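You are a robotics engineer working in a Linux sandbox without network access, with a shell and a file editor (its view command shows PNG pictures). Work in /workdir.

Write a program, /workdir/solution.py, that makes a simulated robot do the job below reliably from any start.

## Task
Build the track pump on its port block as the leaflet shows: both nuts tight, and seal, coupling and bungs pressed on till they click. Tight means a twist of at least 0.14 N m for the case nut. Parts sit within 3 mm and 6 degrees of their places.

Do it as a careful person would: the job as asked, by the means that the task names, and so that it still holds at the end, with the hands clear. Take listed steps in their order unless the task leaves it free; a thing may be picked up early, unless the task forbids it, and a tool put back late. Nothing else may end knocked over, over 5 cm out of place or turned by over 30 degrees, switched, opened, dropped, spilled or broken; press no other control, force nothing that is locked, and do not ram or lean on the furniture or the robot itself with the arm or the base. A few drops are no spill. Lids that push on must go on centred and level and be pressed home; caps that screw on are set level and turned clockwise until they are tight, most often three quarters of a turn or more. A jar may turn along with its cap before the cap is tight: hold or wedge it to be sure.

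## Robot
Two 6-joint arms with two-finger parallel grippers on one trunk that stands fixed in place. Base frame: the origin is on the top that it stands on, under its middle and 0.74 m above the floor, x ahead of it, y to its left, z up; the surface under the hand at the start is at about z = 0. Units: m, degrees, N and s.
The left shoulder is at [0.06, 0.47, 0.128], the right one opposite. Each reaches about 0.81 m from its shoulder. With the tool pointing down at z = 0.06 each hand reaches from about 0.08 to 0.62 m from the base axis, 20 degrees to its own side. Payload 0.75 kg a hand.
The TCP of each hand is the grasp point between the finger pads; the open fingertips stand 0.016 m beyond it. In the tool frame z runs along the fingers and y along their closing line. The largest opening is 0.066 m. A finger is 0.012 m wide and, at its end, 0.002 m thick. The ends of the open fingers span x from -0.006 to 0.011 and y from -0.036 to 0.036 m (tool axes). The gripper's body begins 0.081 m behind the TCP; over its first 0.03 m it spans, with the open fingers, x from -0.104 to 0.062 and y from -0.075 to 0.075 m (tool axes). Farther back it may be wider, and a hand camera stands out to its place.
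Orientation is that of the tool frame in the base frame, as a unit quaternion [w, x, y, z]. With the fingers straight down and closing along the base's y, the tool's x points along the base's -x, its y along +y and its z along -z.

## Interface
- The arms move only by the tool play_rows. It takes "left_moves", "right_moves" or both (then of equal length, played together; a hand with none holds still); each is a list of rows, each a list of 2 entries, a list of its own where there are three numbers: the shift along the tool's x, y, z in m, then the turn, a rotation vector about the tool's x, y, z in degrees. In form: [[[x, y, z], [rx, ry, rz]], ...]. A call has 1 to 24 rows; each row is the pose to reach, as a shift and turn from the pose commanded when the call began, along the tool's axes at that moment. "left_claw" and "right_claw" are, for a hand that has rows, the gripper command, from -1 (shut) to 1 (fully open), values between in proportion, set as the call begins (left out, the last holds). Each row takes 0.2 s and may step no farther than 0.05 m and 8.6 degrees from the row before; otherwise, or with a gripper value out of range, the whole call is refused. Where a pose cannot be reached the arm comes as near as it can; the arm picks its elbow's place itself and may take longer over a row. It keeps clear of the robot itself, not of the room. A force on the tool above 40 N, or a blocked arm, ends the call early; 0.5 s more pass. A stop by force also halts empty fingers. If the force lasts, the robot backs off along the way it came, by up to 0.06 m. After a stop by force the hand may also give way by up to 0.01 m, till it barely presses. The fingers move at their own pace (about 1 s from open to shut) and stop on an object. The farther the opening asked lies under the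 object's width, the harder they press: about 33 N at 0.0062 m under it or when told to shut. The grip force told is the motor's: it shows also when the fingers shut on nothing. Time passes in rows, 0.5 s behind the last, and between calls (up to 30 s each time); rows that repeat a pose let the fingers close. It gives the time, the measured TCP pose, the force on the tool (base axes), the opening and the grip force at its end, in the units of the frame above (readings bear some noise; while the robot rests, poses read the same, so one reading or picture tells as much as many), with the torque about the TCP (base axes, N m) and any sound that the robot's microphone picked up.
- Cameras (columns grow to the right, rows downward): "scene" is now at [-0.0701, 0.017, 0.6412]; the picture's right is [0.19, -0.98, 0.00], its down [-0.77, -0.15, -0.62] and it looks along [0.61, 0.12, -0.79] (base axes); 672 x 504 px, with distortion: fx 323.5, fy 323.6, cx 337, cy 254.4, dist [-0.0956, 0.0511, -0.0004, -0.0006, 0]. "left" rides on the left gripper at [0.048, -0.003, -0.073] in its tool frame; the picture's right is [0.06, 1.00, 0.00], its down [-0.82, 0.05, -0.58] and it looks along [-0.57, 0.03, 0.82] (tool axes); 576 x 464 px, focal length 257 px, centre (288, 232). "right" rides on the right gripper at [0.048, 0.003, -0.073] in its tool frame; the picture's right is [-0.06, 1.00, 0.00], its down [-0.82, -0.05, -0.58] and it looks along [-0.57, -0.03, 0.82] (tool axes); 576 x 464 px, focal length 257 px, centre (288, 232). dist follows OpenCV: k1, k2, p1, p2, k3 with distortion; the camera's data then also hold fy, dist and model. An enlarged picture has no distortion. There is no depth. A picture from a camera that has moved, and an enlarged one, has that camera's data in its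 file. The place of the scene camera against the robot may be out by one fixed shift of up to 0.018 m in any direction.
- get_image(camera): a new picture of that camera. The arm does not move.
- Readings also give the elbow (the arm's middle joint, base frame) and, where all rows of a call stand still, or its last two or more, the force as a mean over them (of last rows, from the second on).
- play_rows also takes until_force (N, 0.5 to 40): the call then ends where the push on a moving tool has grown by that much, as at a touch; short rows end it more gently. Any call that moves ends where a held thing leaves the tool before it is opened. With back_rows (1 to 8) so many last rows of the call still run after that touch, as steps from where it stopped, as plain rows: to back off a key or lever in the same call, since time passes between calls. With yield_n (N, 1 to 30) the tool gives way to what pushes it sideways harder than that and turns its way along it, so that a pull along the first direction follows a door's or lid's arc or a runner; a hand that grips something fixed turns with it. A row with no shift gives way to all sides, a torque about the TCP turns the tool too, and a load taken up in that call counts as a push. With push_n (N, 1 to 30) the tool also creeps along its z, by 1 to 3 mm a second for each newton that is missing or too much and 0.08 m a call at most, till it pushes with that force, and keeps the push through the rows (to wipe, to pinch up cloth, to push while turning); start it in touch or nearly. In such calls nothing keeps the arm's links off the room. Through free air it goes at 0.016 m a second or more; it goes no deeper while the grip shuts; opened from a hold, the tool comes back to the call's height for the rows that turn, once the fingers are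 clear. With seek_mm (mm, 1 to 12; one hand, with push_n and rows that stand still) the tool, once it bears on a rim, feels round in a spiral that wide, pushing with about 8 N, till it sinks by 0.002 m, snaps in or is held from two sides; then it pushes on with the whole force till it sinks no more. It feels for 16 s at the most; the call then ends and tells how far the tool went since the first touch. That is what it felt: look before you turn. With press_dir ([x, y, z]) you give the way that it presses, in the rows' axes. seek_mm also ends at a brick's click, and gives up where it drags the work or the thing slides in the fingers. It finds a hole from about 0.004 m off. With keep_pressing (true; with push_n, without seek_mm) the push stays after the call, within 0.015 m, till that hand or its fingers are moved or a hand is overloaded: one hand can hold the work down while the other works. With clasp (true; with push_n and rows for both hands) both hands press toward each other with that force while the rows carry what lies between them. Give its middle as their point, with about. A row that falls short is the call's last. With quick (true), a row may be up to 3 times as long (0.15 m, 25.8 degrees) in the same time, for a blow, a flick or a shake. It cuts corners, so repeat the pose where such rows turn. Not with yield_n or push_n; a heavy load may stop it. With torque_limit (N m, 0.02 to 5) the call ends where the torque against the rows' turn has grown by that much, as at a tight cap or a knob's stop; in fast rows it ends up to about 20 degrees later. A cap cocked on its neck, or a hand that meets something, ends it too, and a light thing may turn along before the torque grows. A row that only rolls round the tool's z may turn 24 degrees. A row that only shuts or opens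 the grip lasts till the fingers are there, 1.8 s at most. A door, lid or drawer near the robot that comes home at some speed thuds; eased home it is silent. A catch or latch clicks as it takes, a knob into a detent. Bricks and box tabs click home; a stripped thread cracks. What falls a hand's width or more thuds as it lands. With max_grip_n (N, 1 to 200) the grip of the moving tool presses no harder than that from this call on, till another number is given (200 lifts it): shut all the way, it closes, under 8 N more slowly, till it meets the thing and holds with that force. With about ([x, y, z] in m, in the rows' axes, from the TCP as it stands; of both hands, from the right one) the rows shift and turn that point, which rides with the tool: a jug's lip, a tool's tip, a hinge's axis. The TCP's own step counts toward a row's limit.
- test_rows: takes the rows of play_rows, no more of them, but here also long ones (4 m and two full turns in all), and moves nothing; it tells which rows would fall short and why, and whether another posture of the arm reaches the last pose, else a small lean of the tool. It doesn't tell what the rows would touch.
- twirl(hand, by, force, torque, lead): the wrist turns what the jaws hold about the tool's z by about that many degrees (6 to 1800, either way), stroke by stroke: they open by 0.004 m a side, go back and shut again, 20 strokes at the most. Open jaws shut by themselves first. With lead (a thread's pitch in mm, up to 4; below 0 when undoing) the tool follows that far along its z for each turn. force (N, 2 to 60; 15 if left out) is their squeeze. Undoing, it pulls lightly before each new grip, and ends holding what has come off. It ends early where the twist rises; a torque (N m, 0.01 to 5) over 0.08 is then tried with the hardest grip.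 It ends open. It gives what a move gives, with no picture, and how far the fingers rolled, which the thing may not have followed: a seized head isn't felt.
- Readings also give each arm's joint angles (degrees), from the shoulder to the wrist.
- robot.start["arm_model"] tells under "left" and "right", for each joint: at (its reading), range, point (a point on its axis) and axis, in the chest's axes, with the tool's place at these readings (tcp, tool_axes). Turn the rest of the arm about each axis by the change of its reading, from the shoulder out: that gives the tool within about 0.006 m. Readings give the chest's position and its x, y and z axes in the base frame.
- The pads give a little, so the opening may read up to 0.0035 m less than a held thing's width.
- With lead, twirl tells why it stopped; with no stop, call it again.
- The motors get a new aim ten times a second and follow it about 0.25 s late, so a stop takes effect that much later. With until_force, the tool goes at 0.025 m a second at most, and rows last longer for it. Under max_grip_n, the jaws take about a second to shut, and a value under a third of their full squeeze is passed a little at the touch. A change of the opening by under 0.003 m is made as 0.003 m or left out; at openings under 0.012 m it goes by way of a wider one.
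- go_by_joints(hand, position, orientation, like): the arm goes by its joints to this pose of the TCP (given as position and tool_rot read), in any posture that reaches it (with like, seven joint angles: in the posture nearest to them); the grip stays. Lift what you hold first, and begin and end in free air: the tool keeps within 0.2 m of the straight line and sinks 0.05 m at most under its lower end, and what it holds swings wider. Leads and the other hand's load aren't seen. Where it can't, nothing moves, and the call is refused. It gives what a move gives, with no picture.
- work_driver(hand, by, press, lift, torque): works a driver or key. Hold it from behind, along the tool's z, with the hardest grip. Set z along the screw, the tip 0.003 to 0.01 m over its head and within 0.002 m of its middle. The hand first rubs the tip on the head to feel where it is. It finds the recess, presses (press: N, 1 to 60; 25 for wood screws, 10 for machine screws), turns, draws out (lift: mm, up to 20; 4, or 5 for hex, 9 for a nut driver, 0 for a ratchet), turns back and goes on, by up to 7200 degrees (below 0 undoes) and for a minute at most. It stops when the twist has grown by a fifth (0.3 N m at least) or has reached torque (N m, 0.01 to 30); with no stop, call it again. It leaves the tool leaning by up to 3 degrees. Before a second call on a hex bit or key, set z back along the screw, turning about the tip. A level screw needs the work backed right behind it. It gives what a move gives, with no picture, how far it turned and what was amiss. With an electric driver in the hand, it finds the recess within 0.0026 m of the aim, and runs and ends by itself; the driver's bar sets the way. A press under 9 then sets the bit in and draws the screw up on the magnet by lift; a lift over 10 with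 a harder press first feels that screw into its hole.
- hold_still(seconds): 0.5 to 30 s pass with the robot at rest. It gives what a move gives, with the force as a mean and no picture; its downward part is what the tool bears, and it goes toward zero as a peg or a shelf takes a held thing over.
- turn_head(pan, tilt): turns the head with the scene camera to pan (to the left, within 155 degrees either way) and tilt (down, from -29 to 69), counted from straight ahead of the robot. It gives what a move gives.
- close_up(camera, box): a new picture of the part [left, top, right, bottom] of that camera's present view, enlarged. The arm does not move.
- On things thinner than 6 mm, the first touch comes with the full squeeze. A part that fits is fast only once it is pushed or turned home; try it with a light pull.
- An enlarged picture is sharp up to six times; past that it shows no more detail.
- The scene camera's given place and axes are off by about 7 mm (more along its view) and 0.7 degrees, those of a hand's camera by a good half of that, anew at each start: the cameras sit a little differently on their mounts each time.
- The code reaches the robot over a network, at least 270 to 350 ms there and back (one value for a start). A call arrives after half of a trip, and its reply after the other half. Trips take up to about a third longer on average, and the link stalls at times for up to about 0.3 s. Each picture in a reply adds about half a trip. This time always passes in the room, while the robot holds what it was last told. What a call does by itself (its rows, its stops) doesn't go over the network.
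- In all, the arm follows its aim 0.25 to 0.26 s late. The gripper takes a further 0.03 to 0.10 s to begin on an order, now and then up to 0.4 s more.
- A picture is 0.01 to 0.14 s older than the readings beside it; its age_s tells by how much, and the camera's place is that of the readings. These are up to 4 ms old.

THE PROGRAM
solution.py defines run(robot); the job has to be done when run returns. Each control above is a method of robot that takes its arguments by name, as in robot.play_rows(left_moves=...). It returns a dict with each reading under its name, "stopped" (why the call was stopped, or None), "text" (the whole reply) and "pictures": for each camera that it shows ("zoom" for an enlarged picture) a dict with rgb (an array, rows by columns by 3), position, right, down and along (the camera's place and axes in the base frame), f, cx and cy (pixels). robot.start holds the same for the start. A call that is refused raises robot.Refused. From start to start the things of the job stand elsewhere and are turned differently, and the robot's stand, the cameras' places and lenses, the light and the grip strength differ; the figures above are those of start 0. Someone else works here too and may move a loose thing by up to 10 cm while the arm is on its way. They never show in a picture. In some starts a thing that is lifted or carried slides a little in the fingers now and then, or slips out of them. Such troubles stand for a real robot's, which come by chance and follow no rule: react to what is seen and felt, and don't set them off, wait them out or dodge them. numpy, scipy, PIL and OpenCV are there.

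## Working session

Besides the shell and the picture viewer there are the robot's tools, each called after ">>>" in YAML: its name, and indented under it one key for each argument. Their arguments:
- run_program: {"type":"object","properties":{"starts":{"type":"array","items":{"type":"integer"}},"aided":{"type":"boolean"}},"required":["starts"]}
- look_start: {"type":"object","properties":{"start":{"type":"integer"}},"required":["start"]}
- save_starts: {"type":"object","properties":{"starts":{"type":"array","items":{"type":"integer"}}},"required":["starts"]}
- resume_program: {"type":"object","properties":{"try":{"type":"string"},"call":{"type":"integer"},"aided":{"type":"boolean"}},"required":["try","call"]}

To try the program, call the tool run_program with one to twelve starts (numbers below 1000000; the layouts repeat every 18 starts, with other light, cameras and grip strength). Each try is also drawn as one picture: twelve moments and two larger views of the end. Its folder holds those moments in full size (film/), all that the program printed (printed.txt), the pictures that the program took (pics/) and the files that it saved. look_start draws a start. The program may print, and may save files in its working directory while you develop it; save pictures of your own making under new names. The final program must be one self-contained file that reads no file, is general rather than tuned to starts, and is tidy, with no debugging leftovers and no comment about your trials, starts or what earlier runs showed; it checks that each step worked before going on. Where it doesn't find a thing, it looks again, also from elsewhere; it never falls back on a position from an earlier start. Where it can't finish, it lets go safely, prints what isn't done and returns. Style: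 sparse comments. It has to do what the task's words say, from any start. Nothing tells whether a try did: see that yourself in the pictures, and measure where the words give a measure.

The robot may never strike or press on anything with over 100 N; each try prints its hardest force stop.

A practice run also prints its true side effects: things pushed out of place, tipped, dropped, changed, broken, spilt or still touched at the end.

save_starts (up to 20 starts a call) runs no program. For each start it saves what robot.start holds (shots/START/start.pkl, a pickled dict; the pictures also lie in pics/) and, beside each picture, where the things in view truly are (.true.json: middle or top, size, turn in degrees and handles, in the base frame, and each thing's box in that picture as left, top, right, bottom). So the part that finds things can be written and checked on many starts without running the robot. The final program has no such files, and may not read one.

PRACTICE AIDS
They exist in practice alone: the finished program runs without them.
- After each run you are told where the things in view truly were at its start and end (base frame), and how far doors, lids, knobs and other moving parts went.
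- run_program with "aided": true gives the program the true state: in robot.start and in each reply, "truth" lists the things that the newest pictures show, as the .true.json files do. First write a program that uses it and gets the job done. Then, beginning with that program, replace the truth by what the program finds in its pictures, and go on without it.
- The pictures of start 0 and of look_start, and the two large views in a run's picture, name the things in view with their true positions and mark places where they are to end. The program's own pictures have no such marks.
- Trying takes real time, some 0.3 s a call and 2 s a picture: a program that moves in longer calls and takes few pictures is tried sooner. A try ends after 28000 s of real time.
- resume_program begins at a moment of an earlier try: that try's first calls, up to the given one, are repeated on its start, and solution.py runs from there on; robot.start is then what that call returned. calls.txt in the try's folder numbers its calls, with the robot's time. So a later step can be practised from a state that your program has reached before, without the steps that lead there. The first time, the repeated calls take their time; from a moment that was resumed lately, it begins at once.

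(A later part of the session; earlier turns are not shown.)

```bash
cd /workdir && cat src/k_pump.py src/z_run.py
```

```text
# ---------------------------------------------------------------- building the pump

# Heights of a part's foot: at home, at its lowest in the fingers, at the first touch.
# Most force: to try the entry, while it is held, on its top. Last, the opening of the fingertips that press on its top.
Seating = collections.namedtuple("Seating", "home held entry probe push most opening")
SEATINGS = {
    PLATE: Seating(30, 34.5, 36.8, 0, 0, 8, 40),
    BARREL: Seating(36, 36, 36.8, 0, 0, 8, 50),
    PISTON: Seating(44, 58, 78, 12, 16, 32, 0),
    SHAFT: Seating(14, 14, 78, 4, 16, 16, 0),
    BEARING: Seating(86, 86, 157, 4, 12, 12, 36),
    CASE: Seating(30, 30, 157, 0, 12, 12, 34),
    NUT: Seating(111, 118, 118.7, 0, 0, 0, 21),
    SEAL: Seating(126, 131, 157, 4, 12, 32, 21),
    COUPLING: Seating(141, 145, 157, 8, 8, 32, 17),
    BUNG: Seating(19, 23, 28, 8, 8, 32, 0),
}
KEYED, CLICKING = (CASE, COUPLING), (SEAL, COUPLING, BUNG)
# A leaning hand gives way sideways when it pushes hard, and gets little hold on a flat nut.
MOST_LEAN = {PISTON: 15, NUT: 15}
# Shifts and turns to try where a part does not go in.
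NUDGES = [(0, 0, 0), (0, 0, 0), (1.5, 0, 2), (-1.5, 0, -2), (0, 1.5, -2), (0, -1.5, 2), (0, 0, 4), (0, 0, -4),
          (2, 2, 0), (-2, -2, 0), (-2, 2, 0), (2, -2, 0)]
TIGHT, TURN_PER_MM = 0.25, 288


def pressing_spots(part):
    """The coupling is pressed on the corners of two jaws, which lie level with its axis."""
    if part.shape is COUPLING:
        return [part.pose @ pose(jaw @ [-1.5, 0, COUPLING.height], jaw @ rot_z(180)) for jaw in JAWS]
    return [pose(part.top, rot_z(turn)) for turn in range(0, 360, 15)]


class Pump(Workplace):
    def __init__(self, robot):
        super().__init__(robot)
        self.built = {}

    def steps(self):
        """The leaflet's steps: the part, and its place in the frame of the thing that it goes by."""
        yield PLATE, self.block, pose()
        yield BARREL, self.block, pose()
        for bore in BORES:
            yield PISTON, self.built[BARREL], pose(bore)
        yield SHAFT, self.built[BARREL], pose()
        yield BEARING, self.built[BARREL], pose()
        yield CASE, self.block, pose(R=rot_z(90))
        for stud in STUDS:
            yield NUT, self.built[CASE], pose(rot_z(90) @ stud)
        yield SEAL, self.built[CASE], pose()
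        yield COUPLING, self.block, pose(R=rot_z(-90))
        for port in PORTS:
            yield BUNG, self.block, pose(port)

    def build(self):
        self.prepare()
        for shape, base, place in self.steps():
            self.fit(shape, base, place)

    def fit(self, shape, base, place):
        """Carries out a step; after any trouble it looks where things are, and goes on from there."""
        arm = None
        self.sounds.clear()
        for attempts_left in range(5, -1, -1):
            try:
                return self.finish(arm or self.bring(shape, base, place))
            except Trouble:
                if not attempts_left:
                    raise
            self.let_go()
            arm = (self.entered or self.missing()[shape]) and self.look_at_seat(shape, base.pose @ place, 0.5)
            if not arm:
                self.survey()
                arm = self.missing()[shape] and self.look_at_seat(shape, base.pose @ place, 0.3)
            if not arm and self.missing()[shape] == self.wanted[shape]:
                raise Trouble("the %s is not in sight" % shape.name)

    def look_at_seat(self, shape, seat, least_support):
        """Looks whether a part is on its way in, anywhere between its entry and its home; returns the arm that saw it."""
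        seating = SEATINGS[shape]
        way = seating.entry - seating.home
        self.entered = Thing(shape, at_height(seat, seating.entry))
        arm, tool = self.touching_pose(self.arms, pressing_spots(self.entered), 40, 25)
        self.approach(arm, raised(tool, 25), 40)
        seen = self.locate(arm, Thing(shape, at_height(seat, seating.home + way / 2)), 2.5, 30, way / 2 + 1)
        self.entered = Thing(shape, at_height(seat, seen.pose[2, 3])) if seen.support > least_support else None
        return self.entered and arm

    def fetch(self, shape, goal):
        """Picks up a part in a grasp that suits the goal, if need be by way of a handier place; returns the goal."""
        arms = sorted(self.arms, key=lambda arm: norm(goal[:3, 3] - SHOULDER[arm.side]))
        leans = [lean for lean in LEANS if abs(lean) <= MOST_LEAN.get(shape, 90)]
        if shape is NUT:
            arms = [arm for arm in arms if self.screwing_lean(arm, goal[:3, 3]) <= self.screwing_lean(arms[0], goal[:3, 3])]

        def plan(part, origin, best=Plan(np.inf)):
            if tilt_of(part.pose) > 45:
                return best
            rise = SEATINGS[shape].entry + 22 - goal[2, 3]
            return plan_grasp(part, goal, rise, arms, leans, self.obstacles(origin), shape in KEYED, best)

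        for relays_left in (2, 1, 0):
            parts = [part for part in self.loose if part.shape is shape]
            if not parts:
                raise Trouble("the %s is not in sight" % shape.name)
            best = functools.reduce(lambda best, part: plan(part, part, best), parts, Plan(np.inf))
            relay = self.plan_relay(parts, arms[0]) if best.cost > 10 and relays_left and shape is not SHAFT else Plan(np.inf)
            if relay.cost > 60 or relay.cost + plan(Thing(shape, relay.goal), relay.part).cost + 3 > best.cost:
                break
            self.pick(relay)
            self.set_down(relay.goal)
        if best.cost > 70:
            raise Trouble("no grasp suits the %s" % shape.name)
        self.pick(best)
        return best.goal

    def bring(self, shape, base, place):
        """Takes a part to its place, as far as the fingers can hold it; returns the arm."""
        seating = SEATINGS[shape]
        goal = home = self.fetch(shape, at_height(base.pose @ place, seating.held))
        hold = self.hold
        self.travel(hold.arm, hold.tool_for(at_height(goal, seating.entry + 22)))
        hold.look()
        seen = self.locate(hold.arm, base, 2)
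        if seen.support > 0.45 and seen.count > 20 and norm(seen.pose[:2, 3] - base.place[:2]) < 3.5:
            goal = at_height(pose(apply(seen.pose @ inverse(base.pose), goal[:3, 3]), goal[:3, :3]), seating.held)
            if shape is PISTON:
                base.pose = pose(base.place, rot_z(bearing(seen.pose[:3, 0])))
                home = pose(apply(base.pose, place[:3, 3]))
        self.insert(goal)
        self.entered = Thing(shape, at_height(home, seating.held))
        if shape is not NUT:
            self.release()
        return hold.arm

    def insert(self, goal):
        hold, seating = self.hold, SEATINGS[self.hold.shape]
        height, enough = seating.entry, seating.entry - 9 if hold.shape is PISTON else seating.held + 2.5
        for x, y, turn in NUDGES:
            aim = goal @ pose([x, y, 0], rot_z(turn * (hold.shape in KEYED)))
            hold.settle(at_height(aim, height + 3))
            if seating.entry - seating.held < 5:
                hold.arm.press(hold.tool_for(raised(aim, -2)), hold.grip[:3, 3], 0 if hold.shape is NUT else 2)
                return
            if hold.lower(at_height(aim, min(seating.entry, height + 3) - 5.5), seating.probe) < 2.2 or height < seating.entry - 3:
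                if seating.held + hold.lower(aim, seating.push) < enough:
                    return
            height = min(hold.thing.place[2], seating.entry)
            hold.arm.ease_off()
            hold.look()
        raise Trouble("the %s does not go in" % hold.shape.name)

    def finish(self, arm):
        shape, seating = self.entered.shape, SEATINGS[self.entered.shape]
        part = Thing(shape, at_height(self.entered.pose, seating.home))
        if shape is NUT:
            arm = self.screw(arm, part.place)
        elif self.entered.place[2] > seating.home + 2 or shape in CLICKING + (PISTON,):
            arm = self.press_home(part)
        if shape is PISTON:
            self.built[BARREL].shape = FILLED_BARREL[8 - self.wanted[PISTON]]
        else:
            seen = self.locate(arm, part, 3, 12 if shape in KEYED else 30)
            if seen.support < 0.3 or norm(seen.pose[:2, 3] - part.place[:2]) > 3:
                raise Trouble("the %s does not sit in its place" % shape.name)
            if shape is BARREL:
                part.pose = pose(part.place, rot_z(bearing(seen.pose[:3, 0])))
            self.built[shape] = part
            self.fixed.append(part)
        self.entered = None
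        self.wanted[shape] -= 1

    def press_home(self, part):
        """Presses on a part's top with the fingertips, and feels or hears whether it is home; returns the arm."""
        seating = SEATINGS[part.shape]
        way = min(seating.entry, self.entered.place[2] + 20) + 3 - seating.home
        arm, tool = self.touching_pose(self.arms, pressing_spots(part), seating.opening, way + 10)
        tip = lowest_tip(tool)
        self.approach(arm, raised(tool, way + 10), seating.opening)
        arm.settle(raised(tool, way), tip, 1.0)
        arm.lower(tool, tip, seating.most, part.shape in CLICKING and not arm.clicked)
        if part.shape not in CLICKING and arm.miss(tool, tip)[2] < 2:
            arm.press(raised(tool, -2), tip, min(arm.push + 6, seating.most))
        left = arm.miss(tool, tip)[2]
        arm.ease_off()
        arm.slide(arm.above(tool, way + 10))
        if not -5 < left < (1.5 if part.shape not in CLICKING else 3 if arm.clicked else 0 if arm.push > 24 else -5):
            raise Trouble("the %s is not home" % part.shape.name)
        return arm

    def screwing_pose(self, arm, spot, lean, roll=0.0):
        """The fingertips' middle is at the spot, and the last joint at the given roll."""
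        tool = pose(spot, hand_turn(bearing(spot - SHOULDER[arm.side]), lean)) @ pose(-UP * 16)
        joints = arm.calibration.joints(tool)
        return tool if joints is None else tool @ pose(R=rot_z(roll - joints[5]))

    def screwing_lean(self, arm, spot):
        for lean in range(30):
            joints = arm.calibration.joints(raised(self.screwing_pose(arm, spot, lean), 8))
            if joint_margin(joints) > 7:
                return lean
        return 30

    def grip_nut(self, arm, spot, roll, seated):
        """Takes the nut on its stud; too wide a grip has caught the flange, too narrow a one the bare stud."""
        lean = self.screwing_lean(arm, spot)
        for _ in range(4):
            tool = self.screwing_pose(arm, spot, lean, roll)
            arm.settle(tool, UP * 16, 0.9)
            if seated:
                arm.press(raised(tool, -1), UP * 16, 1)
            arm.set_opening(0, 4)
            if 10 < arm.opening < 15.5:
                return
            spot, seated = spot + UP * (1.5 if arm.opening > 10 else -2), False
            arm.set_opening(SEATINGS[NUT].opening)
        arm.slide(arm.above(arm.tool, 20))
        raise Trouble("the nut is not on its stud")

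    def stroke(self, arm, free, step):
        """Turns the gripped nut, in steps beyond the turn that is known to be free; a tight nut may prise the fingers open."""
        spot, narrowest = apply(arm.tool, UP * 16), arm.opening
        for _ in range(25):
            start, narrowest = arm.joints[5], min(narrowest, arm.opening)
            if start > 152 or arm.opening < 10 or norm(apply(arm.tool, UP * 16) - spot) > 7:
                break
            if free > 0:
                through = arm.roll(min(24 + free, 160 - start), torque_limit=0.2)
                free = through * (free - arm.joints[5] + start)
            else:
                arm.roll(min(step if arm.twist < 0.09 else 9, 160 - start))
            if arm.twist > TIGHT or arm.twist > TIGHT - 0.05 and arm.opening > narrowest + 0.6:
                return True
        return False

    def screw(self, arm, home):
        """Turns the nut down till two grips in a row find it tight; returns the arm."""
        seating, turned, tight_grips = SEATINGS[NUT], 0.0, 0
        gripped = self.hold and not self.hold.lost and angle_between(self.hold.grip[:3, 2], -UP) < 3
        if not self.hold:
            arm = min(self.arms, key=lambda arm: norm(home - SHOULDER[arm.side]))
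            turned = np.clip(seating.entry + 1.5 - self.entered.place[2], 0, 7) * TURN_PER_MM
            tool = self.screwing_pose(arm, home, self.screwing_lean(arm, home) + 3, 155)
            self.approach(arm, arm.above(tool, 20), seating.opening)
        self.hold = None
        while tight_grips < 2 and turned < 12.5 * TURN_PER_MM:
            if not gripped:
                arm.set_opening(seating.opening)
                if norm((apply(arm.tool, UP * 16) - home)[:2]) > 4.5:
                    arm.slide(raised(self.screwing_pose(arm, home, self.screwing_lean(arm, home), arm.joints[5]), 12))
                arm.roll(-60 * min((arm.joints[5] + 160) // 60, 2 if tight_grips else 5))
                height = max(5 - turned / TURN_PER_MM, 0)
                self.grip_nut(arm, home + UP * height, arm.joints[5], height == 0)
            gripped, start = False, arm.joints[5]
            tight_grips = tight_grips + 1 if self.stroke(arm, 6 * TURN_PER_MM - turned, 12 if tight_grips else 24) else 0
            turned += max(arm.joints[5] - start, 20)
        arm.set_opening(seating.opening)
        arm.slide(raised(self.screwing_pose(arm, home, self.screwing_lean(arm, home) + 4, arm.joints[5]), 20))
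        if tight_grips < 2:
            raise Trouble("the nut does not come tight")
        return arm

    def let_go(self):
        """Sets down what is held, and lifts the hand clear."""
        hold = self.hold
        if hold and not hold.lost:
            try:
                if norm(hold.thing.place[:2] - self.block.place[:2]) < 80:
                    hold.arm.slide(hold.arm.above(hold.arm.tool, max(SEATINGS[hold.shape].entry + 15 - hold.thing.place[2], 0)))
                part = hold.thing
                spot = self.free_places(part, [hold.arm])[0][:3, 3]
                turn = bearing(spot - SHOULDER[hold.arm.side]) - bearing(part.place - SHOULDER[hold.arm.side])
                self.set_down(pose(spot, rot_z(turn) @ rot_onto(part.pose[:3, 2], UP) @ part.pose[:3, :3]))
            except Trouble:
                if self.hold and not hold.lost:
                    hold.arm.lower(raised(hold.arm.tool, -hold.thing.corners[:, 2].min()), hold.grip[:3, 3], 0)
        if self.hold:
            self.release()


def run(robot):
    pump = Pump(robot)
    try:
        pump.build()
    except (Trouble, robot.Refused) as trouble:
        print("Stopped:", trouble)
        print("Not done:", ", ".join("%d x %s" % (count, shape.name) for shape, count in pump.wanted.items() if count))
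    try:
        pump.let_go()
        pump.park(*pump.arms)
    except (Trouble, robot.Refused) as trouble:
        print("The hands are not clear:", trouble)
```

```bash
cd /workdir && cat src/i_hands.py src/j_workplace.py
```

```text
# ---------------------------------------------------------------- grasps

FINGERTIP = np.array([2.3, 0.0, 16.0])
# For each part: its width in the fingers, how far below its top the fingertips reach, and its weight in newtons.
GRIPS = {PLATE: (58, 4, 0), BARREL: (58, 20, 5), PISTON: (12, 10, 0), SHAFT: (15, 20, 2), BEARING: (56, 9, 2),
         CASE: (42, 16, 4), NUT: (13, 5, 0), SEAL: (30, 5, 0), COUPLING: (34, 22, 0), BUNG: (24, 11, 0)}
LEANS = (0, 5, 10, -10, 15, 20, -20, 25, 30, -30, 40, -40, 50)


def hand_turn(azimuth, lean):
    return rot_z(azimuth) @ rot_y(-lean) @ DOWN


def lowest_tip(tool):
    """The point of the shut fingers' ends that touches a level face first."""
    return FINGERTIP - [np.clip(tool[2, 0] * 100, -5, 5), 0, 0]


def grasp(part, azimuth, lean):
    """The tool's pose in the frame of the part that it holds."""
    depth = GRIPS[part.shape][1]
    pad = min(depth, 10) / 2
    height = part.shape.height - depth + pad * np.cos(np.radians(lean)) + 5 * abs(np.sin(np.radians(lean)))
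    grip = pose(UP * height, hand_turn(azimuth, lean)) @ pose(UP * pad - FINGERTIP * [part.shape is not NUT, 1, 1])
    tool = part.pose @ grip
    return inverse(part.pose) @ raised(tool, max(0, part.corners[:, 2].min() + 1 - apply(tool, lowest_tip(tool))[2]))


def posture_cost(arm, tool, rise, weight=0):
    joints, lifted = arm.calibration.joints(tool), arm.calibration.joints(raised(tool, rise))
    margin = min(joint_margin(joints), joint_margin(lifted))
    if margin < 0:
        return np.inf
    return 0.5 * max(0, 12 - margin) + 0.3 * max(0, 55 + 3 * weight - lifted[2]) + (abs(joints[5]) + abs(joints[3])) / 60


def crowding(arm, tool, opening, obstacles):
    points = hand_points(tool, opening)
    room = min(clearance(points, obstacles, 8.0), link_clearance(arm, arm.calibration.joints(tool), obstacles),
               points[:, 2].min() + 7)
    return 1.5 * (8 - room) + 6 * max(0, 2 - room)


Plan = collections.namedtuple("Plan", "cost part arm grip opening goal", defaults=[None] * 5)


def plan_grasp(part, goal, rise, arms, leans, obstacles, keyed=False, best=Plan(np.inf)):
    """The best arm and grasp that suit both the part's place and its goal, which it may reach turned unless keyed."""
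    width, _, weight = GRIPS[part.shape]
    azimuths = range(30, 360, 60) if part.shape is NUT else range(0, 360, 15)

    @functools.cache
    def crowding_at_goal(arm, azimuth, lean, turned):
        return crowding(arm, goal @ pose(R=rot_z(turned - azimuth)) @ grasp(part, azimuth, lean), width + 4, obstacles)

    for lean, arm in itertools.product(leans, arms):
        base = abs(lean) / 4 + norm(part.place - SHOULDER[arm.side]) / 400
        if base >= best.cost:
            continue
        grips = {azimuth: grasp(part, azimuth, lean) for azimuth in azimuths}
        starts = sorted((base + posture_cost(arm, part.pose @ grip, 25, weight), azimuth) for azimuth, grip in grips.items()
                        if abs((part.pose @ grip)[2, 1]) < 0.15)
        if not starts:
            continue
        first = starts[0][1]
        ends = sorted((posture_cost(arm, goal @ pose(R=rot_z(turned - first)) @ grips[first], rise), turned)
                      for turned in range(0, 360, 15))
        for cost, azimuth in starts:
            if cost + ends[0][0] >= best.cost:
                break
            cost, opening = min((cost + crowding(arm, part.pose @ grips[azimuth], opening, obstacles) + (14 - gap) / 2, opening)
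                                for gap in (14, 7) for opening in [min(width + gap, FULL_OPENING)])
            for more, turned in ends:
                if cost + more < best.cost and not (keyed and abs(wrap(turned - azimuth, part.shape.period)) > 1):
                    total = cost + more + crowding_at_goal(arm, first, lean, turned)
                    if total < best.cost:
                        best = Plan(total, part, arm, grips[azimuth], opening, goal @ pose(R=rot_z(turned - azimuth)))
    return best


def at_height(T, z):
    return raised(T, z - T[2, 3])


class Hold:
    """A part in the fingers; grip is its pose in the tool's frame."""

    def __init__(self, arm, part):
        grip = inverse(arm.tool) @ part.pose
        self.arm, self.shape, self.opening = arm, part.shape, arm.opening
        self.grip = pose(grip[:3, 3] * [1, 0, 1], rot_onto(grip[:3, 2], grip[:3, 2] * [1, 0, 1]) @ grip[:3, :3])

    @property
    def thing(self):
        return Thing(self.shape, self.arm.tool @ self.grip)

    @property
    def lost(self):
        return not -3.5 < self.arm.opening - GRIPS[self.shape][0] < 2.5

    def check(self):
        if self.lost:
            raise Trouble("the %s is not in the fingers" % self.shape.name)

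    def tool_for(self, T):
        return T @ inverse(self.grip)

    def look(self):
        """Measures how the part sits in the fingers."""
        view = self.arm.look(self.thing.corners, 14)
        tool = self.arm.calibration.tool(view.joints)
        start, frame = tool @ self.grip, tool @ pose(FINGERTIP - UP * 4)
        spread, scale = [0.2, 3, 0.5, 2, 0.5, 2], view.pixels_per_mm(frame[:3, 3])
        fit = Fit(view, self.shape, start, frame, spread, 0.3 * scale)
        for turn, shift, step in ((6, 3, 0.5), (21, 8, 1.0)):
            if fit.support < 0.7:
                starts = [twisted(start, frame, np.r_[0, angle, 0, 0, 0, 0]) for angle in span(turn, turn / 7 + 1)]
                twists = grid([0], [0], [0], span(shift, step), span(1, step), span(shift * 1.3, step * 1.5))
                found, _ = search(view, self.shape, starts, frame, twists, step)
                other = Fit(view, self.shape, found, frame, spread, 1.2 * step * scale)
                fit = other if other.support > max(fit.support + 0.08 * step, 0.55) else fit
        self.grip = inverse(tool) @ fit.pose
        return fit

    def settle(self, T):
        self.arm.settle(self.tool_for(T), self.grip[:3, 3])
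        self.check()

    def lower(self, T, most):
        left = self.arm.lower(self.tool_for(T), self.grip[:3, 3], most)
        self.check()
        return left


# ---------------------------------------------------------------- the workplace

PARTS = [CASE, BARREL, PLATE, SHAFT, BEARING, COUPLING, BUNG, BUNG, SEAL] + [PISTON] * 7 + [NUT] * 2
# Views of the block for calibration: lean, sway, roll, distance.
BLOCK_VIEWS = [(10, 0, 0, 290), (25, 15, -50, 290), (15, -15, -100, 290), (30, 0, -140, 300), (45, -10, -20, 380),
               (20, 15, 60, 280), (25, -15, 110, 290), (10, 0, 150, 280), (5, 10, 20, 250)]
# Views of the table from a hand: the turn toward the other arm, and the distance from the shoulder.
TABLE_VIEWS = [(45, 420), (15, 420), (75, 420), (60, 230), (0, 230)]


class Workplace:
    """What is known about the table, and the handling of things on it."""

    def __init__(self, robot):
        self.robot, self.scene = robot, Camera(robot, "scene")
        self.sounds = []
        self.arms = [Arm(robot, side, self.sounds) for side in SIDES]
        self.fixed = [Thing(POST, pose())] + [Thing(ARM_FOOT, pose(SHOULDER[side] * [1, 1, 0])) for side in SIDES]
        self.loose, self.wanted = [], collections.Counter(PARTS)
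        self.block, self.scene_pose, self.hold, self.entered = None, None, None, None

    def obstacles(self, *left_out):
        return [thing for thing in self.fixed + self.loose + [self.entered] if thing and thing not in left_out]

    def travel(self, arm, tool):
        """The joints' friction can pass for a force and stop the arm, which then goes on more slowly."""
        hold = self.hold if self.hold and self.hold.arm is arm else None
        for pace in (30, 15, 8):
            load, gently = hold and Thing(hold.shape, hold.grip), arm.load > 3 or pace < 30
            arrived = arm.follow(route(arm, arm.joints_for(tool), self.obstacles(), arm.opening, load, gently), pace)
            if hold:
                hold.check()
            if arrived:
                return
        raise Trouble("the %s arm is stopped on its way" % arm.side)

    def rest_pose(self, arm):
        return pose(SHOULDER[arm.side] + [290, 0, 150], DOWN)

    def park(self, *arms):
        for arm in arms:
            if norm(arm.miss(self.rest_pose(arm), np.zeros(3))) > 40:
                self.travel(arm, self.rest_pose(arm))

    def approach(self, arm, tool, opening):
        """Brings an empty hand to a pose, once the other one is out of its way."""
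        self.park(*[other for other in self.arms if other is not arm])
        if abs(arm.opening - opening) > 3:
            arm.set_opening(opening, 2)
        self.travel(arm, tool)

    def prepare(self):
        for arm in self.arms:
            arm.take_up(arm.joints_for(self.rest_pose(arm)))
        self.robot.turn_head(pan=0, tilt=58)
        views = self.find_block()
        finder = Finder(views, TABLE, self.fixed)
        for stance in FIXTURES:
            self.fixed += finder.fixture(stance)
        self.take_stock(finder)
        for arm in self.arms:
            self.calibrate(arm)
            self.feel_fingertips(arm)
        self.search_from_hands()

    def find_block(self):
        """Finds the block, which then tells where the scene camera truly is."""
        for _ in range(3):
            views = self.scene.tiles(self.scene.whole().pose, TABLE, 4)
            finder = Finder(views, TABLE, self.fixed)
            fits = [sight_block(finder.view, T, 3) for _, T in finder.candidates(BLOCK_STANCE, 3)]
            fit = max(fits, key=lambda fit: fit.support, default=None)
            if fit and fit.support > 0.5:
                self.block = Thing(BLOCK, pose(fit.pose[:3, 3] * [1, 1, 0], rot_z(bearing(fit.pose[:3, 0]))))
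                self.fixed.append(self.block)
                self.scene_pose = self.block.pose @ inverse(fit.pose) @ views[0].pose
                for view in views:
                    view.pose = self.scene_pose
                return views
        raise Trouble("the port block is not in sight")

    def missing(self):
        return self.wanted - collections.Counter(part.shape for part in self.loose + [self.entered] if part)

    def take_stock(self, finder):
        for shape, count in self.missing().items():
            self.loose += finder.parts(shape, count)
        for part in self.loose:
            if part.shape is SHAFT and tilt_of(part.pose) < 10 and all(thing.shape is not SHAFT_STAND for thing in self.fixed):
                self.fixed.append(Thing(SHAFT_STAND, pose(part.place * [1, 1, 0])))

    def search_from_hands(self):
        for (turn, distance), arm in itertools.product(TABLE_VIEWS, self.arms):
            if not self.missing():
                break
            azimuth = -turn * np.sign(SHOULDER[arm.side][1])
            tool = pose(SHOULDER[arm.side] + rot_z(azimuth) @ [distance, 0, 130], hand_turn(azimuth, 0))
            self.approach(arm, tool, FULL_OPENING)
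            middle = (SHOULDER[arm.side] + rot_z(azimuth) @ [distance + 110, 0, 0])[:2, None]
            area = middle + [-300, 300]
            self.take_stock(Finder(arm.scan(area), area, self.obstacles()))

    def survey(self):
        """Finds the loose parts anew."""
        self.park(*self.arms)
        views = self.scene.tiles(self.scene_pose, TABLE, 4)
        for view in views:
            view.pose = self.scene_pose
        self.loose = []
        self.take_stock(Finder(views, TABLE, self.obstacles()))
        self.search_from_hands()

    def calibrate(self, arm):
        middle = apply(self.block.pose, UP * BLOCK_TOP)
        azimuth = bearing(middle - SHOULDER[arm.side])
        for lean, sway, roll, distance in BLOCK_VIEWS:
            for more in range(0, 35, 5):
                R = rot_z(azimuth) @ rot_y(-lean - more) @ rot([sway, 0, 0]) @ rot_z(roll) @ DOWN
                tool = pose(middle - R @ (np.array([-0.25, 0, 0.968]) * distance + arm.calibration.mount[:3, 3]), R)
                if posture_cost(arm, tool, 5) < 10 and clearance(hand_points(tool, FULL_OPENING), self.obstacles(), 30) > 28:
                    self.approach(arm, tool, FULL_OPENING)
                    view = arm.look()
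                    fit = sight_block(view, self.block.pose, 8 if len(arm.calibration.sightings) < 2 else 2.5)
                    if fit.support > 0.6 and fit.count > 150:
                        arm.calibration.add(view, fit, self.block.pose)
                    break
        if len(arm.calibration.sightings) < 4:
            raise Trouble("the %s hand's camera did not find the block" % arm.side)

    def touching_pose(self, arms, spots, opening, rise):
        """The arm and the most upright free pose for the fingertips to touch one of the spots, along its x."""
        options = []
        for arm, spot, lean in itertools.product(arms, spots, (0, 3, 6, 10, 15, 20, 25, 30, 40)):
            tool = spot @ pose(R=hand_turn(0, lean))
            tool = tool @ pose(-lowest_tip(tool))
            cost = posture_cost(arm, tool, rise) + lean / 2
            if cost < np.inf:
                joints = arm.calibration.joints(tool)
                sideways = abs(arm.motion(joints, lowest_tip(tool))[2, 3])
                options.append((cost + 12 * sideways + np.abs(joints - arm.joints).max() / 40, arm, tool))
        best, best_cost, obstacles = None, 80, self.obstacles(self.entered)
        for cost, arm, tool in sorted(options, key=lambda option: option[0]):
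            if cost < best_cost:
                cost += crowding(arm, raised(tool, 8), opening, obstacles)
                best, best_cost = ((arm, tool), cost) if cost < best_cost else (best, best_cost)
        if best is None:
            raise Trouble("no hand has room there")
        return best

    def feel_fingertips(self, arm):
        """Touches the block once, to learn how far the fingertips reach beyond the camera."""
        spots = [self.block.pose @ pose([-56, 0, BLOCK_TOP], rot_z(turn)) for turn in range(0, 360, 15)]
        _, tool = self.touching_pose([arm], spots, 12, 30)
        self.approach(arm, raised(tool, 12), 12)
        arm.press(raised(tool, -2), FINGERTIP, 3)
        arm.calibration.add_touch(arm.joints, lowest_tip(arm.tool), BLOCK_TOP)
        arm.slide(raised(tool, 15))

    def locate(self, arm, thing, doubt, turn_doubt=12, height_doubt=0.0):
        """Fits a thing whose pose is roughly known in a close picture from the hand."""
        corners = np.vstack([thing.corners + UP * way * height_doubt for way in (1, -1)])
        view = arm.look(corners, 6 + doubt * 1.5)
        view.blockers += [other for other in self.obstacles(thing, self.entered) if norm(other.place - thing.place) < 200
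                          and other.corners[:, 2].max() > corners[:, 2].min() + 1]
        view.blockers += [self.hold.thing] if self.hold else []
        frame, free = pose(thing.top), thing.shape.period > 0 or tilt_of(thing.pose) > 45
        starts = [twisted(thing.pose, frame, np.r_[0, 0, turn, 0, 0, rise])
                  for turn in span(turn_doubt * free, 3) for rise in span(height_doubt, 2)]
        found, _ = search(view, thing.shape, starts, frame, grid([0], [0], [0], span(doubt, 0.7), span(doubt, 0.7), [0]), 0.7)
        frame = pose(Thing(thing.shape, found).top)
        return Fit(view, thing.shape, found, frame, [0.2, 0.2, 10 if free else 0.01, 5, 5, 1.5], 1.2 * view.pixels_per_mm(frame[:3, 3]))

    def pick(self, plan):
        part, arm = plan.part, plan.arm
        _, depth, weight = GRIPS[part.shape]
        self.approach(arm, arm.above(part.pose @ plan.grip, depth + 28), plan.opening)
        fit = self.locate(arm, part, 10)
        if fit.support < 0.4:
            raise Trouble("the %s is not where it was" % part.shape.name)
        part.pose = fit.pose
        tool = part.pose @ plan.grip
        arm.settle(raised(tool, max(depth + 3, 8)), FINGERTIP, 1.3, 2)
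        arm.slide(tool, FINGERTIP, 5)
        arm.lower(tool, FINGERTIP, 0)
        arm.set_opening(0, 6)
        self.hold = Hold(arm, part)
        self.loose.remove(part)
        self.hold.check()
        arm.load = weight
        arm.slide(arm.above(arm.tool, 45 if part.shape is SHAFT else 25))
        self.hold.check()
        self.hold.look()

    def release(self):
        arm, (width, depth, _) = self.hold.arm, GRIPS[self.hold.shape]
        tool, arm.load, self.hold = arm.tool, 0, None
        arm.ease_off()
        arm.set_opening(min(width + 7, FULL_OPENING), 4)
        arm.slide(arm.above(tool, depth + 24))

    def set_down(self, goal):
        hold = self.hold
        self.travel(hold.arm, hold.tool_for(raised(goal, 25)))
        hold.look()
        hold.settle(raised(goal, 6))
        hold.lower(raised(goal, -1.5), 0)
        self.loose.append(Thing(hold.shape, goal))
        self.release()

    def free_places(self, part, arms):
        """Places on the table with room all round, the handiest for the arms first."""
        places = grid(range(150, 480, 25), range(-330, 340, 25), [0])
        obstacles = self.obstacles(part)

        def cost(place):
            room = clearance(place + grid([0], [0], [3, 20]), obstacles, 120.0) - part.shape.radius
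            distances = [norm((place - SHOULDER[arm.side])[:2]) for arm in arms]
            return 3 * max(0, 70 - room) + sum(max(0, far - 480, 330 - far) for far in distances) + norm(place - part.place) / 20

        return [pose(place) for place in sorted(places, key=cost)]

    def plan_relay(self, parts, taker):
        """The best plan to stand one of the parts up at a place where the taker reaches it well."""
        best = Plan(np.inf)
        for arm in self.arms:
            for goal, part in itertools.product(self.free_places(parts[0], {arm, taker})[:2], parts):
                best = plan_grasp(part, goal, 25, [arm], LEANS + (-50, 60, -60, 70), self.obstacles(part), best=best)
        return best
```

```bash
cd /workdir && cat src/f_arm.py src/g_room.py
```

```text
# ---------------------------------------------------------------- moving an arm

class Trouble(Exception):
    """A step did not work out."""


FULL_OPENING = 66.0
JOINT_LOW = np.array([-170.0, -75, 19, -165, 8, -168])
JOINT_HIGH = np.array([170.0, 66, 168, 165, 121, 168])
SWAYING = np.array([True, False, False, True, False, True])
JOINT_STIFFNESS = np.radians([43.0, 265, 227, 10, 37, 10])


def joint_margin(joints):
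    return -90.0 if joints is None else float(np.minimum(joints - JOINT_LOW, JOINT_HIGH - joints).min())


def sag(joints):
    return np.array([0, 0.75 + np.sin(np.radians(joints[1] + 11.2)), 0.42, 0, 0, 0])


def friction(joints):
    return np.array([0.13, 0.5 + 0.55 * abs(np.sin(np.radians(joints[1] + 11.2))), 0.52, 0.25, 0.2, 0.18])


class Camera:
    def __init__(self, robot, name):
        picture = robot.start["pictures"][name]
        self.robot, self.name = robot, name
        self.size = np.array(picture["rgb"].shape[1::-1])
        self.focal, self.centre = picture["f"], np.array([picture["cx"], picture["cy"]])
        self.bend = picture.get("dist", [0, 0])

    def pixels(self, camera_pose, points):
        local = apply(inverse(camera_pose), points)
        flat = local[:, :2] / np.maximum(local[:, 2:], 1.0)
        r2 = np.minimum((flat ** 2).sum(1, keepdims=True), 2.0)
        return flat * (1 + self.bend[0] * r2 + self.bend[1] * r2 ** 2) * self.focal + self.centre

    def whole(self):
        return View(self.robot.get_image(camera=self.name)["pictures"][self.name])

    def zoom(self, middle, half):
        middle = np.clip(middle, half, self.size - half)
        area = [int(round(v)) for v in (*(middle - half), *(middle + half))]
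        return View(self.robot.close_up(camera=self.name, box=area)["pictures"]["zoom"])

    def enlarged(self, camera_pose, points, border):
        pixels = np.clip(self.pixels(camera_pose, points), 0, self.size)
        low, high = pixels.min(0) - border, pixels.max(0) + border
        return self.zoom((low + high) / 2, self.size / 2 * np.clip(((high - low) / self.size).max(), 1 / 6, 0.98))

    def tiles(self, camera_pose, area, times):
        """A wide picture, then enlarged ones that cover an area of the table."""
        pixels = np.clip(self.pixels(camera_pose, grid(*[np.linspace(*ends, 9) for ends in area], [0])), 0, self.size)
        half = self.size / 2 / times
        middles = [np.linspace(low + h, high - h, int((high - low) / h / 2.01) + 1)
                   for low, high, h in zip(pixels.min(0), pixels.max(0), half)]
        return [self.zoom(self.size / 2, self.size * 0.49)] + [self.zoom(middle, half * 1.06) for middle in grid(*middles)]


class Arm:
    """Poses are true ones; joints are as the motors read them; the aim is what the motors are told."""

    def __init__(self, robot, side, sounds):
        self.robot, self.side, self.sounds = robot, side, sounds
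        self.camera, self.calibration = Camera(robot, side), Calibration(side)
        self.trims, self.bias = np.zeros((2, 6)), np.zeros(6)
        self.load, self.push = 0.0, 0.0
        self.read(robot.start)
        self.aim = self.joints - sag(self.joints)

    def read(self, reply):
        w, x, y, z = reply[self.side + "_tool_rot"]
        told = pose(np.array(reply[self.side + "_position"]) * 1000, Rotation.from_quat([x, y, z, w]).as_matrix())
        self.joints, self.angles = solve_joints(self.side, told), list(reply[self.side + "_joint angles"])
        if self.joints is None:
            self.joints = np.delete(self.angles, 2) * JOINT_SIGN[self.side]
        self.opening = reply[self.side + "_width"] * 1000
        self.twist = reply[self.side + "_moment"][2]
        self.sounds.append(str(reply.get("heard")))
        self.stopped = reply.get("stopped") or ("out of reach" if "out of reach" in reply.get("text", "") else None)

    @property
    def tool(self):
        return self.calibration.tool(self.joints)

    @property
    def clicked(self):
        """A pop is a click undone."""
        heard = " ".join(self.sounds)
        return heard.count("snap") + heard.count("click") > heard.count("pop")

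    def look(self, points=None, border=10):
        if points is None:
            return self.placed(self.camera.whole())
        return self.placed(self.camera.enlarged(self.calibration.camera(self.joints), points, border))

    def scan(self, area):
        return [self.placed(view) for view in self.camera.tiles(self.calibration.camera(self.joints), area, 2)]

    def placed(self, view):
        view.joints = solve_joints(self.side, view.told @ inverse(CAMERA_MOUNT[self.side]))
        view.joints = self.joints if view.joints is None else view.joints
        view.pose = self.calibration.camera(view.joints)
        view.blockers = fingers_at(self.calibration.tool(view.joints), self.opening)
        return view

    def play(self, aims, opening=None, **options):
        """Returns False if the robot did not go through all rows."""
        if opening is not None:
            options[self.side + "_claw"] = float(np.clip(opening / FULL_OPENING * 2 - 1, -1, 1))
        for first in range(0, len(aims), 24):
            back = inverse(forward(self.side, self.aim))
            steps = [back @ forward(self.side, aim) for aim in aims[first:first + 24]]
            options[self.side + "_moves"] = [[(T[:3, 3] / 1000).tolist(), rot_vector(T[:3, :3]).tolist()] for T in steps]
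            self.read(self.robot.play_rows(**options))
            self.aim = aims[first:first + 24][-1]
            if self.stopped:
                self.take_up(self.joints + self.lead(self.joints, np.zeros(6)))
                return False
        return True

    def rows_between(self, start, end, pace):
        """Joint positions from start to end, at most pace apart at the TCP."""
        for count in itertools.count(1):
            path = np.linspace(start, end, count + 1)
            poses = [forward(self.side, joints) for joints in path]
            steps = [inverse(a) @ b for a, b in zip(poses, poses[1:])]
            if all(norm(T[:3, 3]) <= pace and np.trace(T[:3, :3]) > 2.98 for T in steps):
                return list(path[1:])

    def motion(self, joints, point):
        """The shift of a point of the tool for one degree of each joint."""
        J = jacobian(self.side, joints + self.calibration.offsets)
        return J[:3] + np.radians(np.cross(J[3:].T, self.calibration.tool(joints)[:3, :3] @ point).T)

    def lead(self, joints, step, force=np.zeros(3), point=np.zeros(3)):
        """How far the aim must lie from joints that arrive by this step and exert this force."""
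        way = np.clip(step / 0.15, -1, 1)
        lead = way * friction(joints) - sag(joints) + (self.trims[0] * (1 + way) + self.trims[1] * (1 - way)) / 2
        if self.load or force.any():
            lead += np.degrees(self.motion(joints, point).T @ (force + UP * self.load)) / 1000 / JOINT_STIFFNESS
        return lead + self.bias * (1 - np.abs(way))

    def follow(self, waypoints, pace=30.0, hold=0, learning=0.3):
        aims, path = [self.aim], [self.joints]
        for joints in waypoints:
            near = len(path) > 1 and 0 < np.abs(joints - path[-1]).max() < 3
            step = (joints - path[-2 if near else -1])
            step = np.where((np.abs(step) < 0.4) & SWAYING, 0, step)
            aims += self.rows_between(aims[-1], joints + self.lead(joints, step), pace)
            path.append(joints)
        done = self.play(aims[1:] + aims[-1:] * hold)
        if done:
            miss = np.clip(path[-1] - self.joints, -1, 1)
            self.trims += learning * miss * [step > 0.5, step < -0.5]
            self.bias = np.clip(self.bias + learning * miss, -0.25, 0.25) * SWAYING * (step == 0)
        return done

    def joints_for(self, tool):
        joints = self.calibration.joints(tool)
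        if joint_margin(joints) < -5:
            raise Trouble("the %s arm cannot reach there" % self.side)
        return joints

    def line_to(self, tool, point, pace):
        """Joint positions along a straight line; the shoulder sticks in small moves, so elbow and wrist make them."""
        count = int(norm(tool[:3, 3] - self.tool[:3, 3]) / pace) + 1
        path = [self.joints_for(blend(self.tool, tool, k / count)) for k in range(1, count + 1)]
        if max(abs(joints[1] - self.joints[1]) for joints in path) < 0.5:
            motion = self.motion(path[-1], point)
            elbow, wrist = np.clip(np.linalg.lstsq(motion[:, [2, 4]], -motion[:, 1], rcond=None)[0], -3, 3)
            path = [joints + np.array([0, 1, elbow, 0, wrist, 0]) * (self.joints[1] - joints[1]) for joints in path]
        return path

    def slide(self, tool, point=np.zeros(3), pace=8.0, hold=1, learning=0.0):
        return self.follow(self.line_to(tool, point, pace), 45, hold, learning)

    def miss(self, tool, point):
        return apply(self.tool, point) - apply(tool, point)

    def settle(self, tool, point, tolerance=0.8, tries=3):
        """Comes down onto a pose in sweeps, since the joints stick in small steps."""
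        for attempt in range(tries):
            self.slide(raised(tool, 11), point, 6, int(attempt == 0), 0.6 * (attempt == 0))
            self.slide(tool, point, 5, 1, 0.6)
            miss = self.miss(tool, point)
            if norm(miss[:2]) < tolerance * (1 + 0.3 * attempt) and abs(miss[2]) < 2:
                break

    def press(self, tool, point, force, pace=5.0):
        """Goes straight down toward a pose, and bears with about this force on what stops a point of the tool there."""
        path = self.line_to(tool, point, pace)
        aim = path[-1] + self.lead(path[-1], (path[-1] - self.joints) * ~SWAYING, -UP * force, point)
        start = self.aim - self.joints
        aims = [self.aim]
        for k, joints in enumerate(path):
            share = min((k + 1) / min(len(path), 2), 1)
            aims += self.rows_between(aims[-1], joints + start * (1 - share) + (aim - path[-1]) * share, 7)
        return self.play(aims[1:] + aims[-1:])

    def lower(self, tool, point, most, to_click=False):
        """Goes down to a pose, pushing harder wherever it sticks; returns the height that is left."""
        force, stride, miss = 0, 6, self.miss(tool, point)
        self.push = 0
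        while force <= most and miss[2] > (-5 if to_click else 1) and not (to_click and self.clicked):
            self.push = force
            through = self.press(raised(tool, max(miss[2] - stride, -1.5)), point, force)
            before, miss = miss, self.miss(tool, point)
            way = before[2] - miss[2]
            if not through or norm(miss[:2]) > 4.5:
                break
            if way < 0.4 * stride:
                force, stride = force + 4, 4
            elif way > 0.75 * stride:
                force, stride = max(force - 4 * (way > stride + 2), 0), min(2 * stride, 12 if force < 8 else 8)
        return miss[2]

    def above(self, tool, height):
        """The pose raised by this height, or by as much as the arm reaches."""
        poses = [raised(tool, rise) for rise in np.linspace(height, 0, 20)]
        return next((T for T in poses if joint_margin(self.calibration.joints(T)) > 0), tool)

    def ease_off(self):
        self.press(self.tool, np.zeros(3), 0)

    def roll(self, by, **options):
        """Turns the last joint alone, while the others rest."""
        rest = self.joints - sag(self.joints) + self.trims.mean(0)
        return self.play([rest + np.eye(6)[5] * turn for turn in np.linspace(0, by, int(abs(by) / 23) + 2)], **options)

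    def set_opening(self, opening, rows=3):
        self.play([self.aim] * rows, opening)

    def take_up(self, joints):
        """Sets the motors' aim outright; at the start and after a stop it is not known exactly."""
        T = forward(self.side, joints)
        x, y, z, w = Rotation.from_matrix(T[:3, :3]).as_quat().tolist()
        self.aim = joints
        for _ in range(3):
            with contextlib.suppress(self.robot.Refused):
                self.read(self.robot.go_by_joints(hand=self.side, position=(T[:3, 3] / 1000).tolist(),
                                                  orientation=[w, x, y, z], like=self.angles))
            if not self.stopped:
                break


# ---------------------------------------------------------------- keeping clear

POST = Shape("camera post", [drum(56, 0, 20), Solid(spokes(12) * 44, spokes(12) * 30 + [-140, 0, 560])])
ARM_FOOT = Shape("arm foot", [drum(112, 0, 25), drum(62, 0, 150), box((-200, 0), (-55, 55), (0, 75))])


def hand_points(tool, opening):
    return np.vstack([apply(tool, PALM.skin)] + [apply(f.pose, f.shape.skin) for f in fingers_at(tool, opening)])


def clearance(points, obstacles, limit):
    low, high = points.min(0) - limit, points.max(0) + limit
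    near = [thing for thing in obstacles if np.all(thing.place - thing.shape.extent < high)
            and np.all(thing.place + thing.shape.extent > low)]
    return min([limit] + [thing.gap(points, limit) for thing in near])


def link_clearance(arm, joints, obstacles):
    q = joints + arm.calibration.offsets
    elbow = SHOULDER[arm.side] + rot_z(q[0]) @ rot_y(q[1]) @ UPPER_ARM
    wrist = apply(arm.calibration.tool(joints), [0, 0, -HAND])
    spine = np.vstack([np.linspace(SHOULDER[arm.side], elbow, 12)[5:], np.linspace(elbow, wrist, 16)])
    return min(clearance(spine, obstacles, 80.0), spine[:, 2].min()) - 40


def in_stairs(start, end):
    """Stretched out, the friction of shoulder and elbow together passes for a large force; so they move in turn."""
    bend = min(end[2], 72) - start[2]
    lift = min(start[1] - end[1], 0.7 * bend + 3)
    if bend < 1 or lift < 1:
        return [end]
    lifted = start + [0, -lift, 0, 0, min(lift, JOINT_HIGH[4] - start[4]), 0]
    return [lifted] * 3 + [lifted + [0, 0, bend, 0, -bend, 0]] * 2 + [end]


def route(arm, goal, obstacles, opening, load=None, gently=False):
    """Joint positions that lead over everything to the goal; load is the held thing, placed in the tool's frame."""
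    points = hand_points(np.eye(4), opening)[::3]
    if load is not None:
        points = np.vstack([points, apply(load.pose, load.shape.skin[::2])])

    def room_at(joints):
        moved = apply(arm.calibration.tool(joints), points)
        return min(clearance(moved, obstacles, 25.0), moved[:, 2].min(), link_clearance(arm, joints, obstacles))

    def over(joints, height):
        tool = arm.calibration.tool(joints)
        rise = max(height - apply(tool, points)[:, 2].min(), 0)
        inward = unit((SHOULDER[arm.side] - tool[:3, 3]) * [1, 1, 0])
        steps = []
        for share in (0.33, 0.67, 1.0):
            place = tool[:3, 3] + UP * rise * share
            options = (arm.calibration.joints(pose(place + inward * max(k - 10, 0) * 10, rot(np.cross(UP, inward) * min(k, 10) * 3)
                                                   @ tool[:3, :3])) for k in range(50))
            steps.append(next((q for q in options if joint_margin(q) > min(10, joint_margin(joints) - 1)
                               and q[2] > min(50, joints[2] + 6 * share * (rise > 0) - 1)), joints))
        return steps

    ends = [(end, arm.calibration.tool(end)[:3, 3], room_at(end)) for end in (arm.joints, goal)]
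    best, best_room = None, -np.inf
    for height in (0, 70, 105, 140, 175, 215, 260):
        waypoints = [arm.joints] + over(arm.joints, height) + over(goal, height)[::-1] + [goal]
        waypoints = [b for a, b in zip([np.inf] + waypoints, waypoints) if np.abs(b - a).max() > 1e-3]
        if gently:
            waypoints = waypoints[:1] + [q for a, b in zip(waypoints, waypoints[1:]) for q in in_stairs(a, b)]
        spare = np.inf
        for joints in (q for a, b in zip(waypoints, waypoints[1:]) for q in arm.rows_between(a, b, 20.0)):
            place = arm.calibration.tool(joints)[:3, 3]
            wanted = min([18.0] + [room - 2 + 0.15 * norm(place - end) for _, end, room in ends])
            spare = min(spare, room_at(joints) - wanted)
            if spare < best_room:
                break
        if spare > best_room:
            best, best_room = waypoints[1:] or [goal], spare
        if spare >= 0:
            break
    if best_room < -8:
        raise Trouble("no free way for the %s arm" % arm.side)
    return best
```

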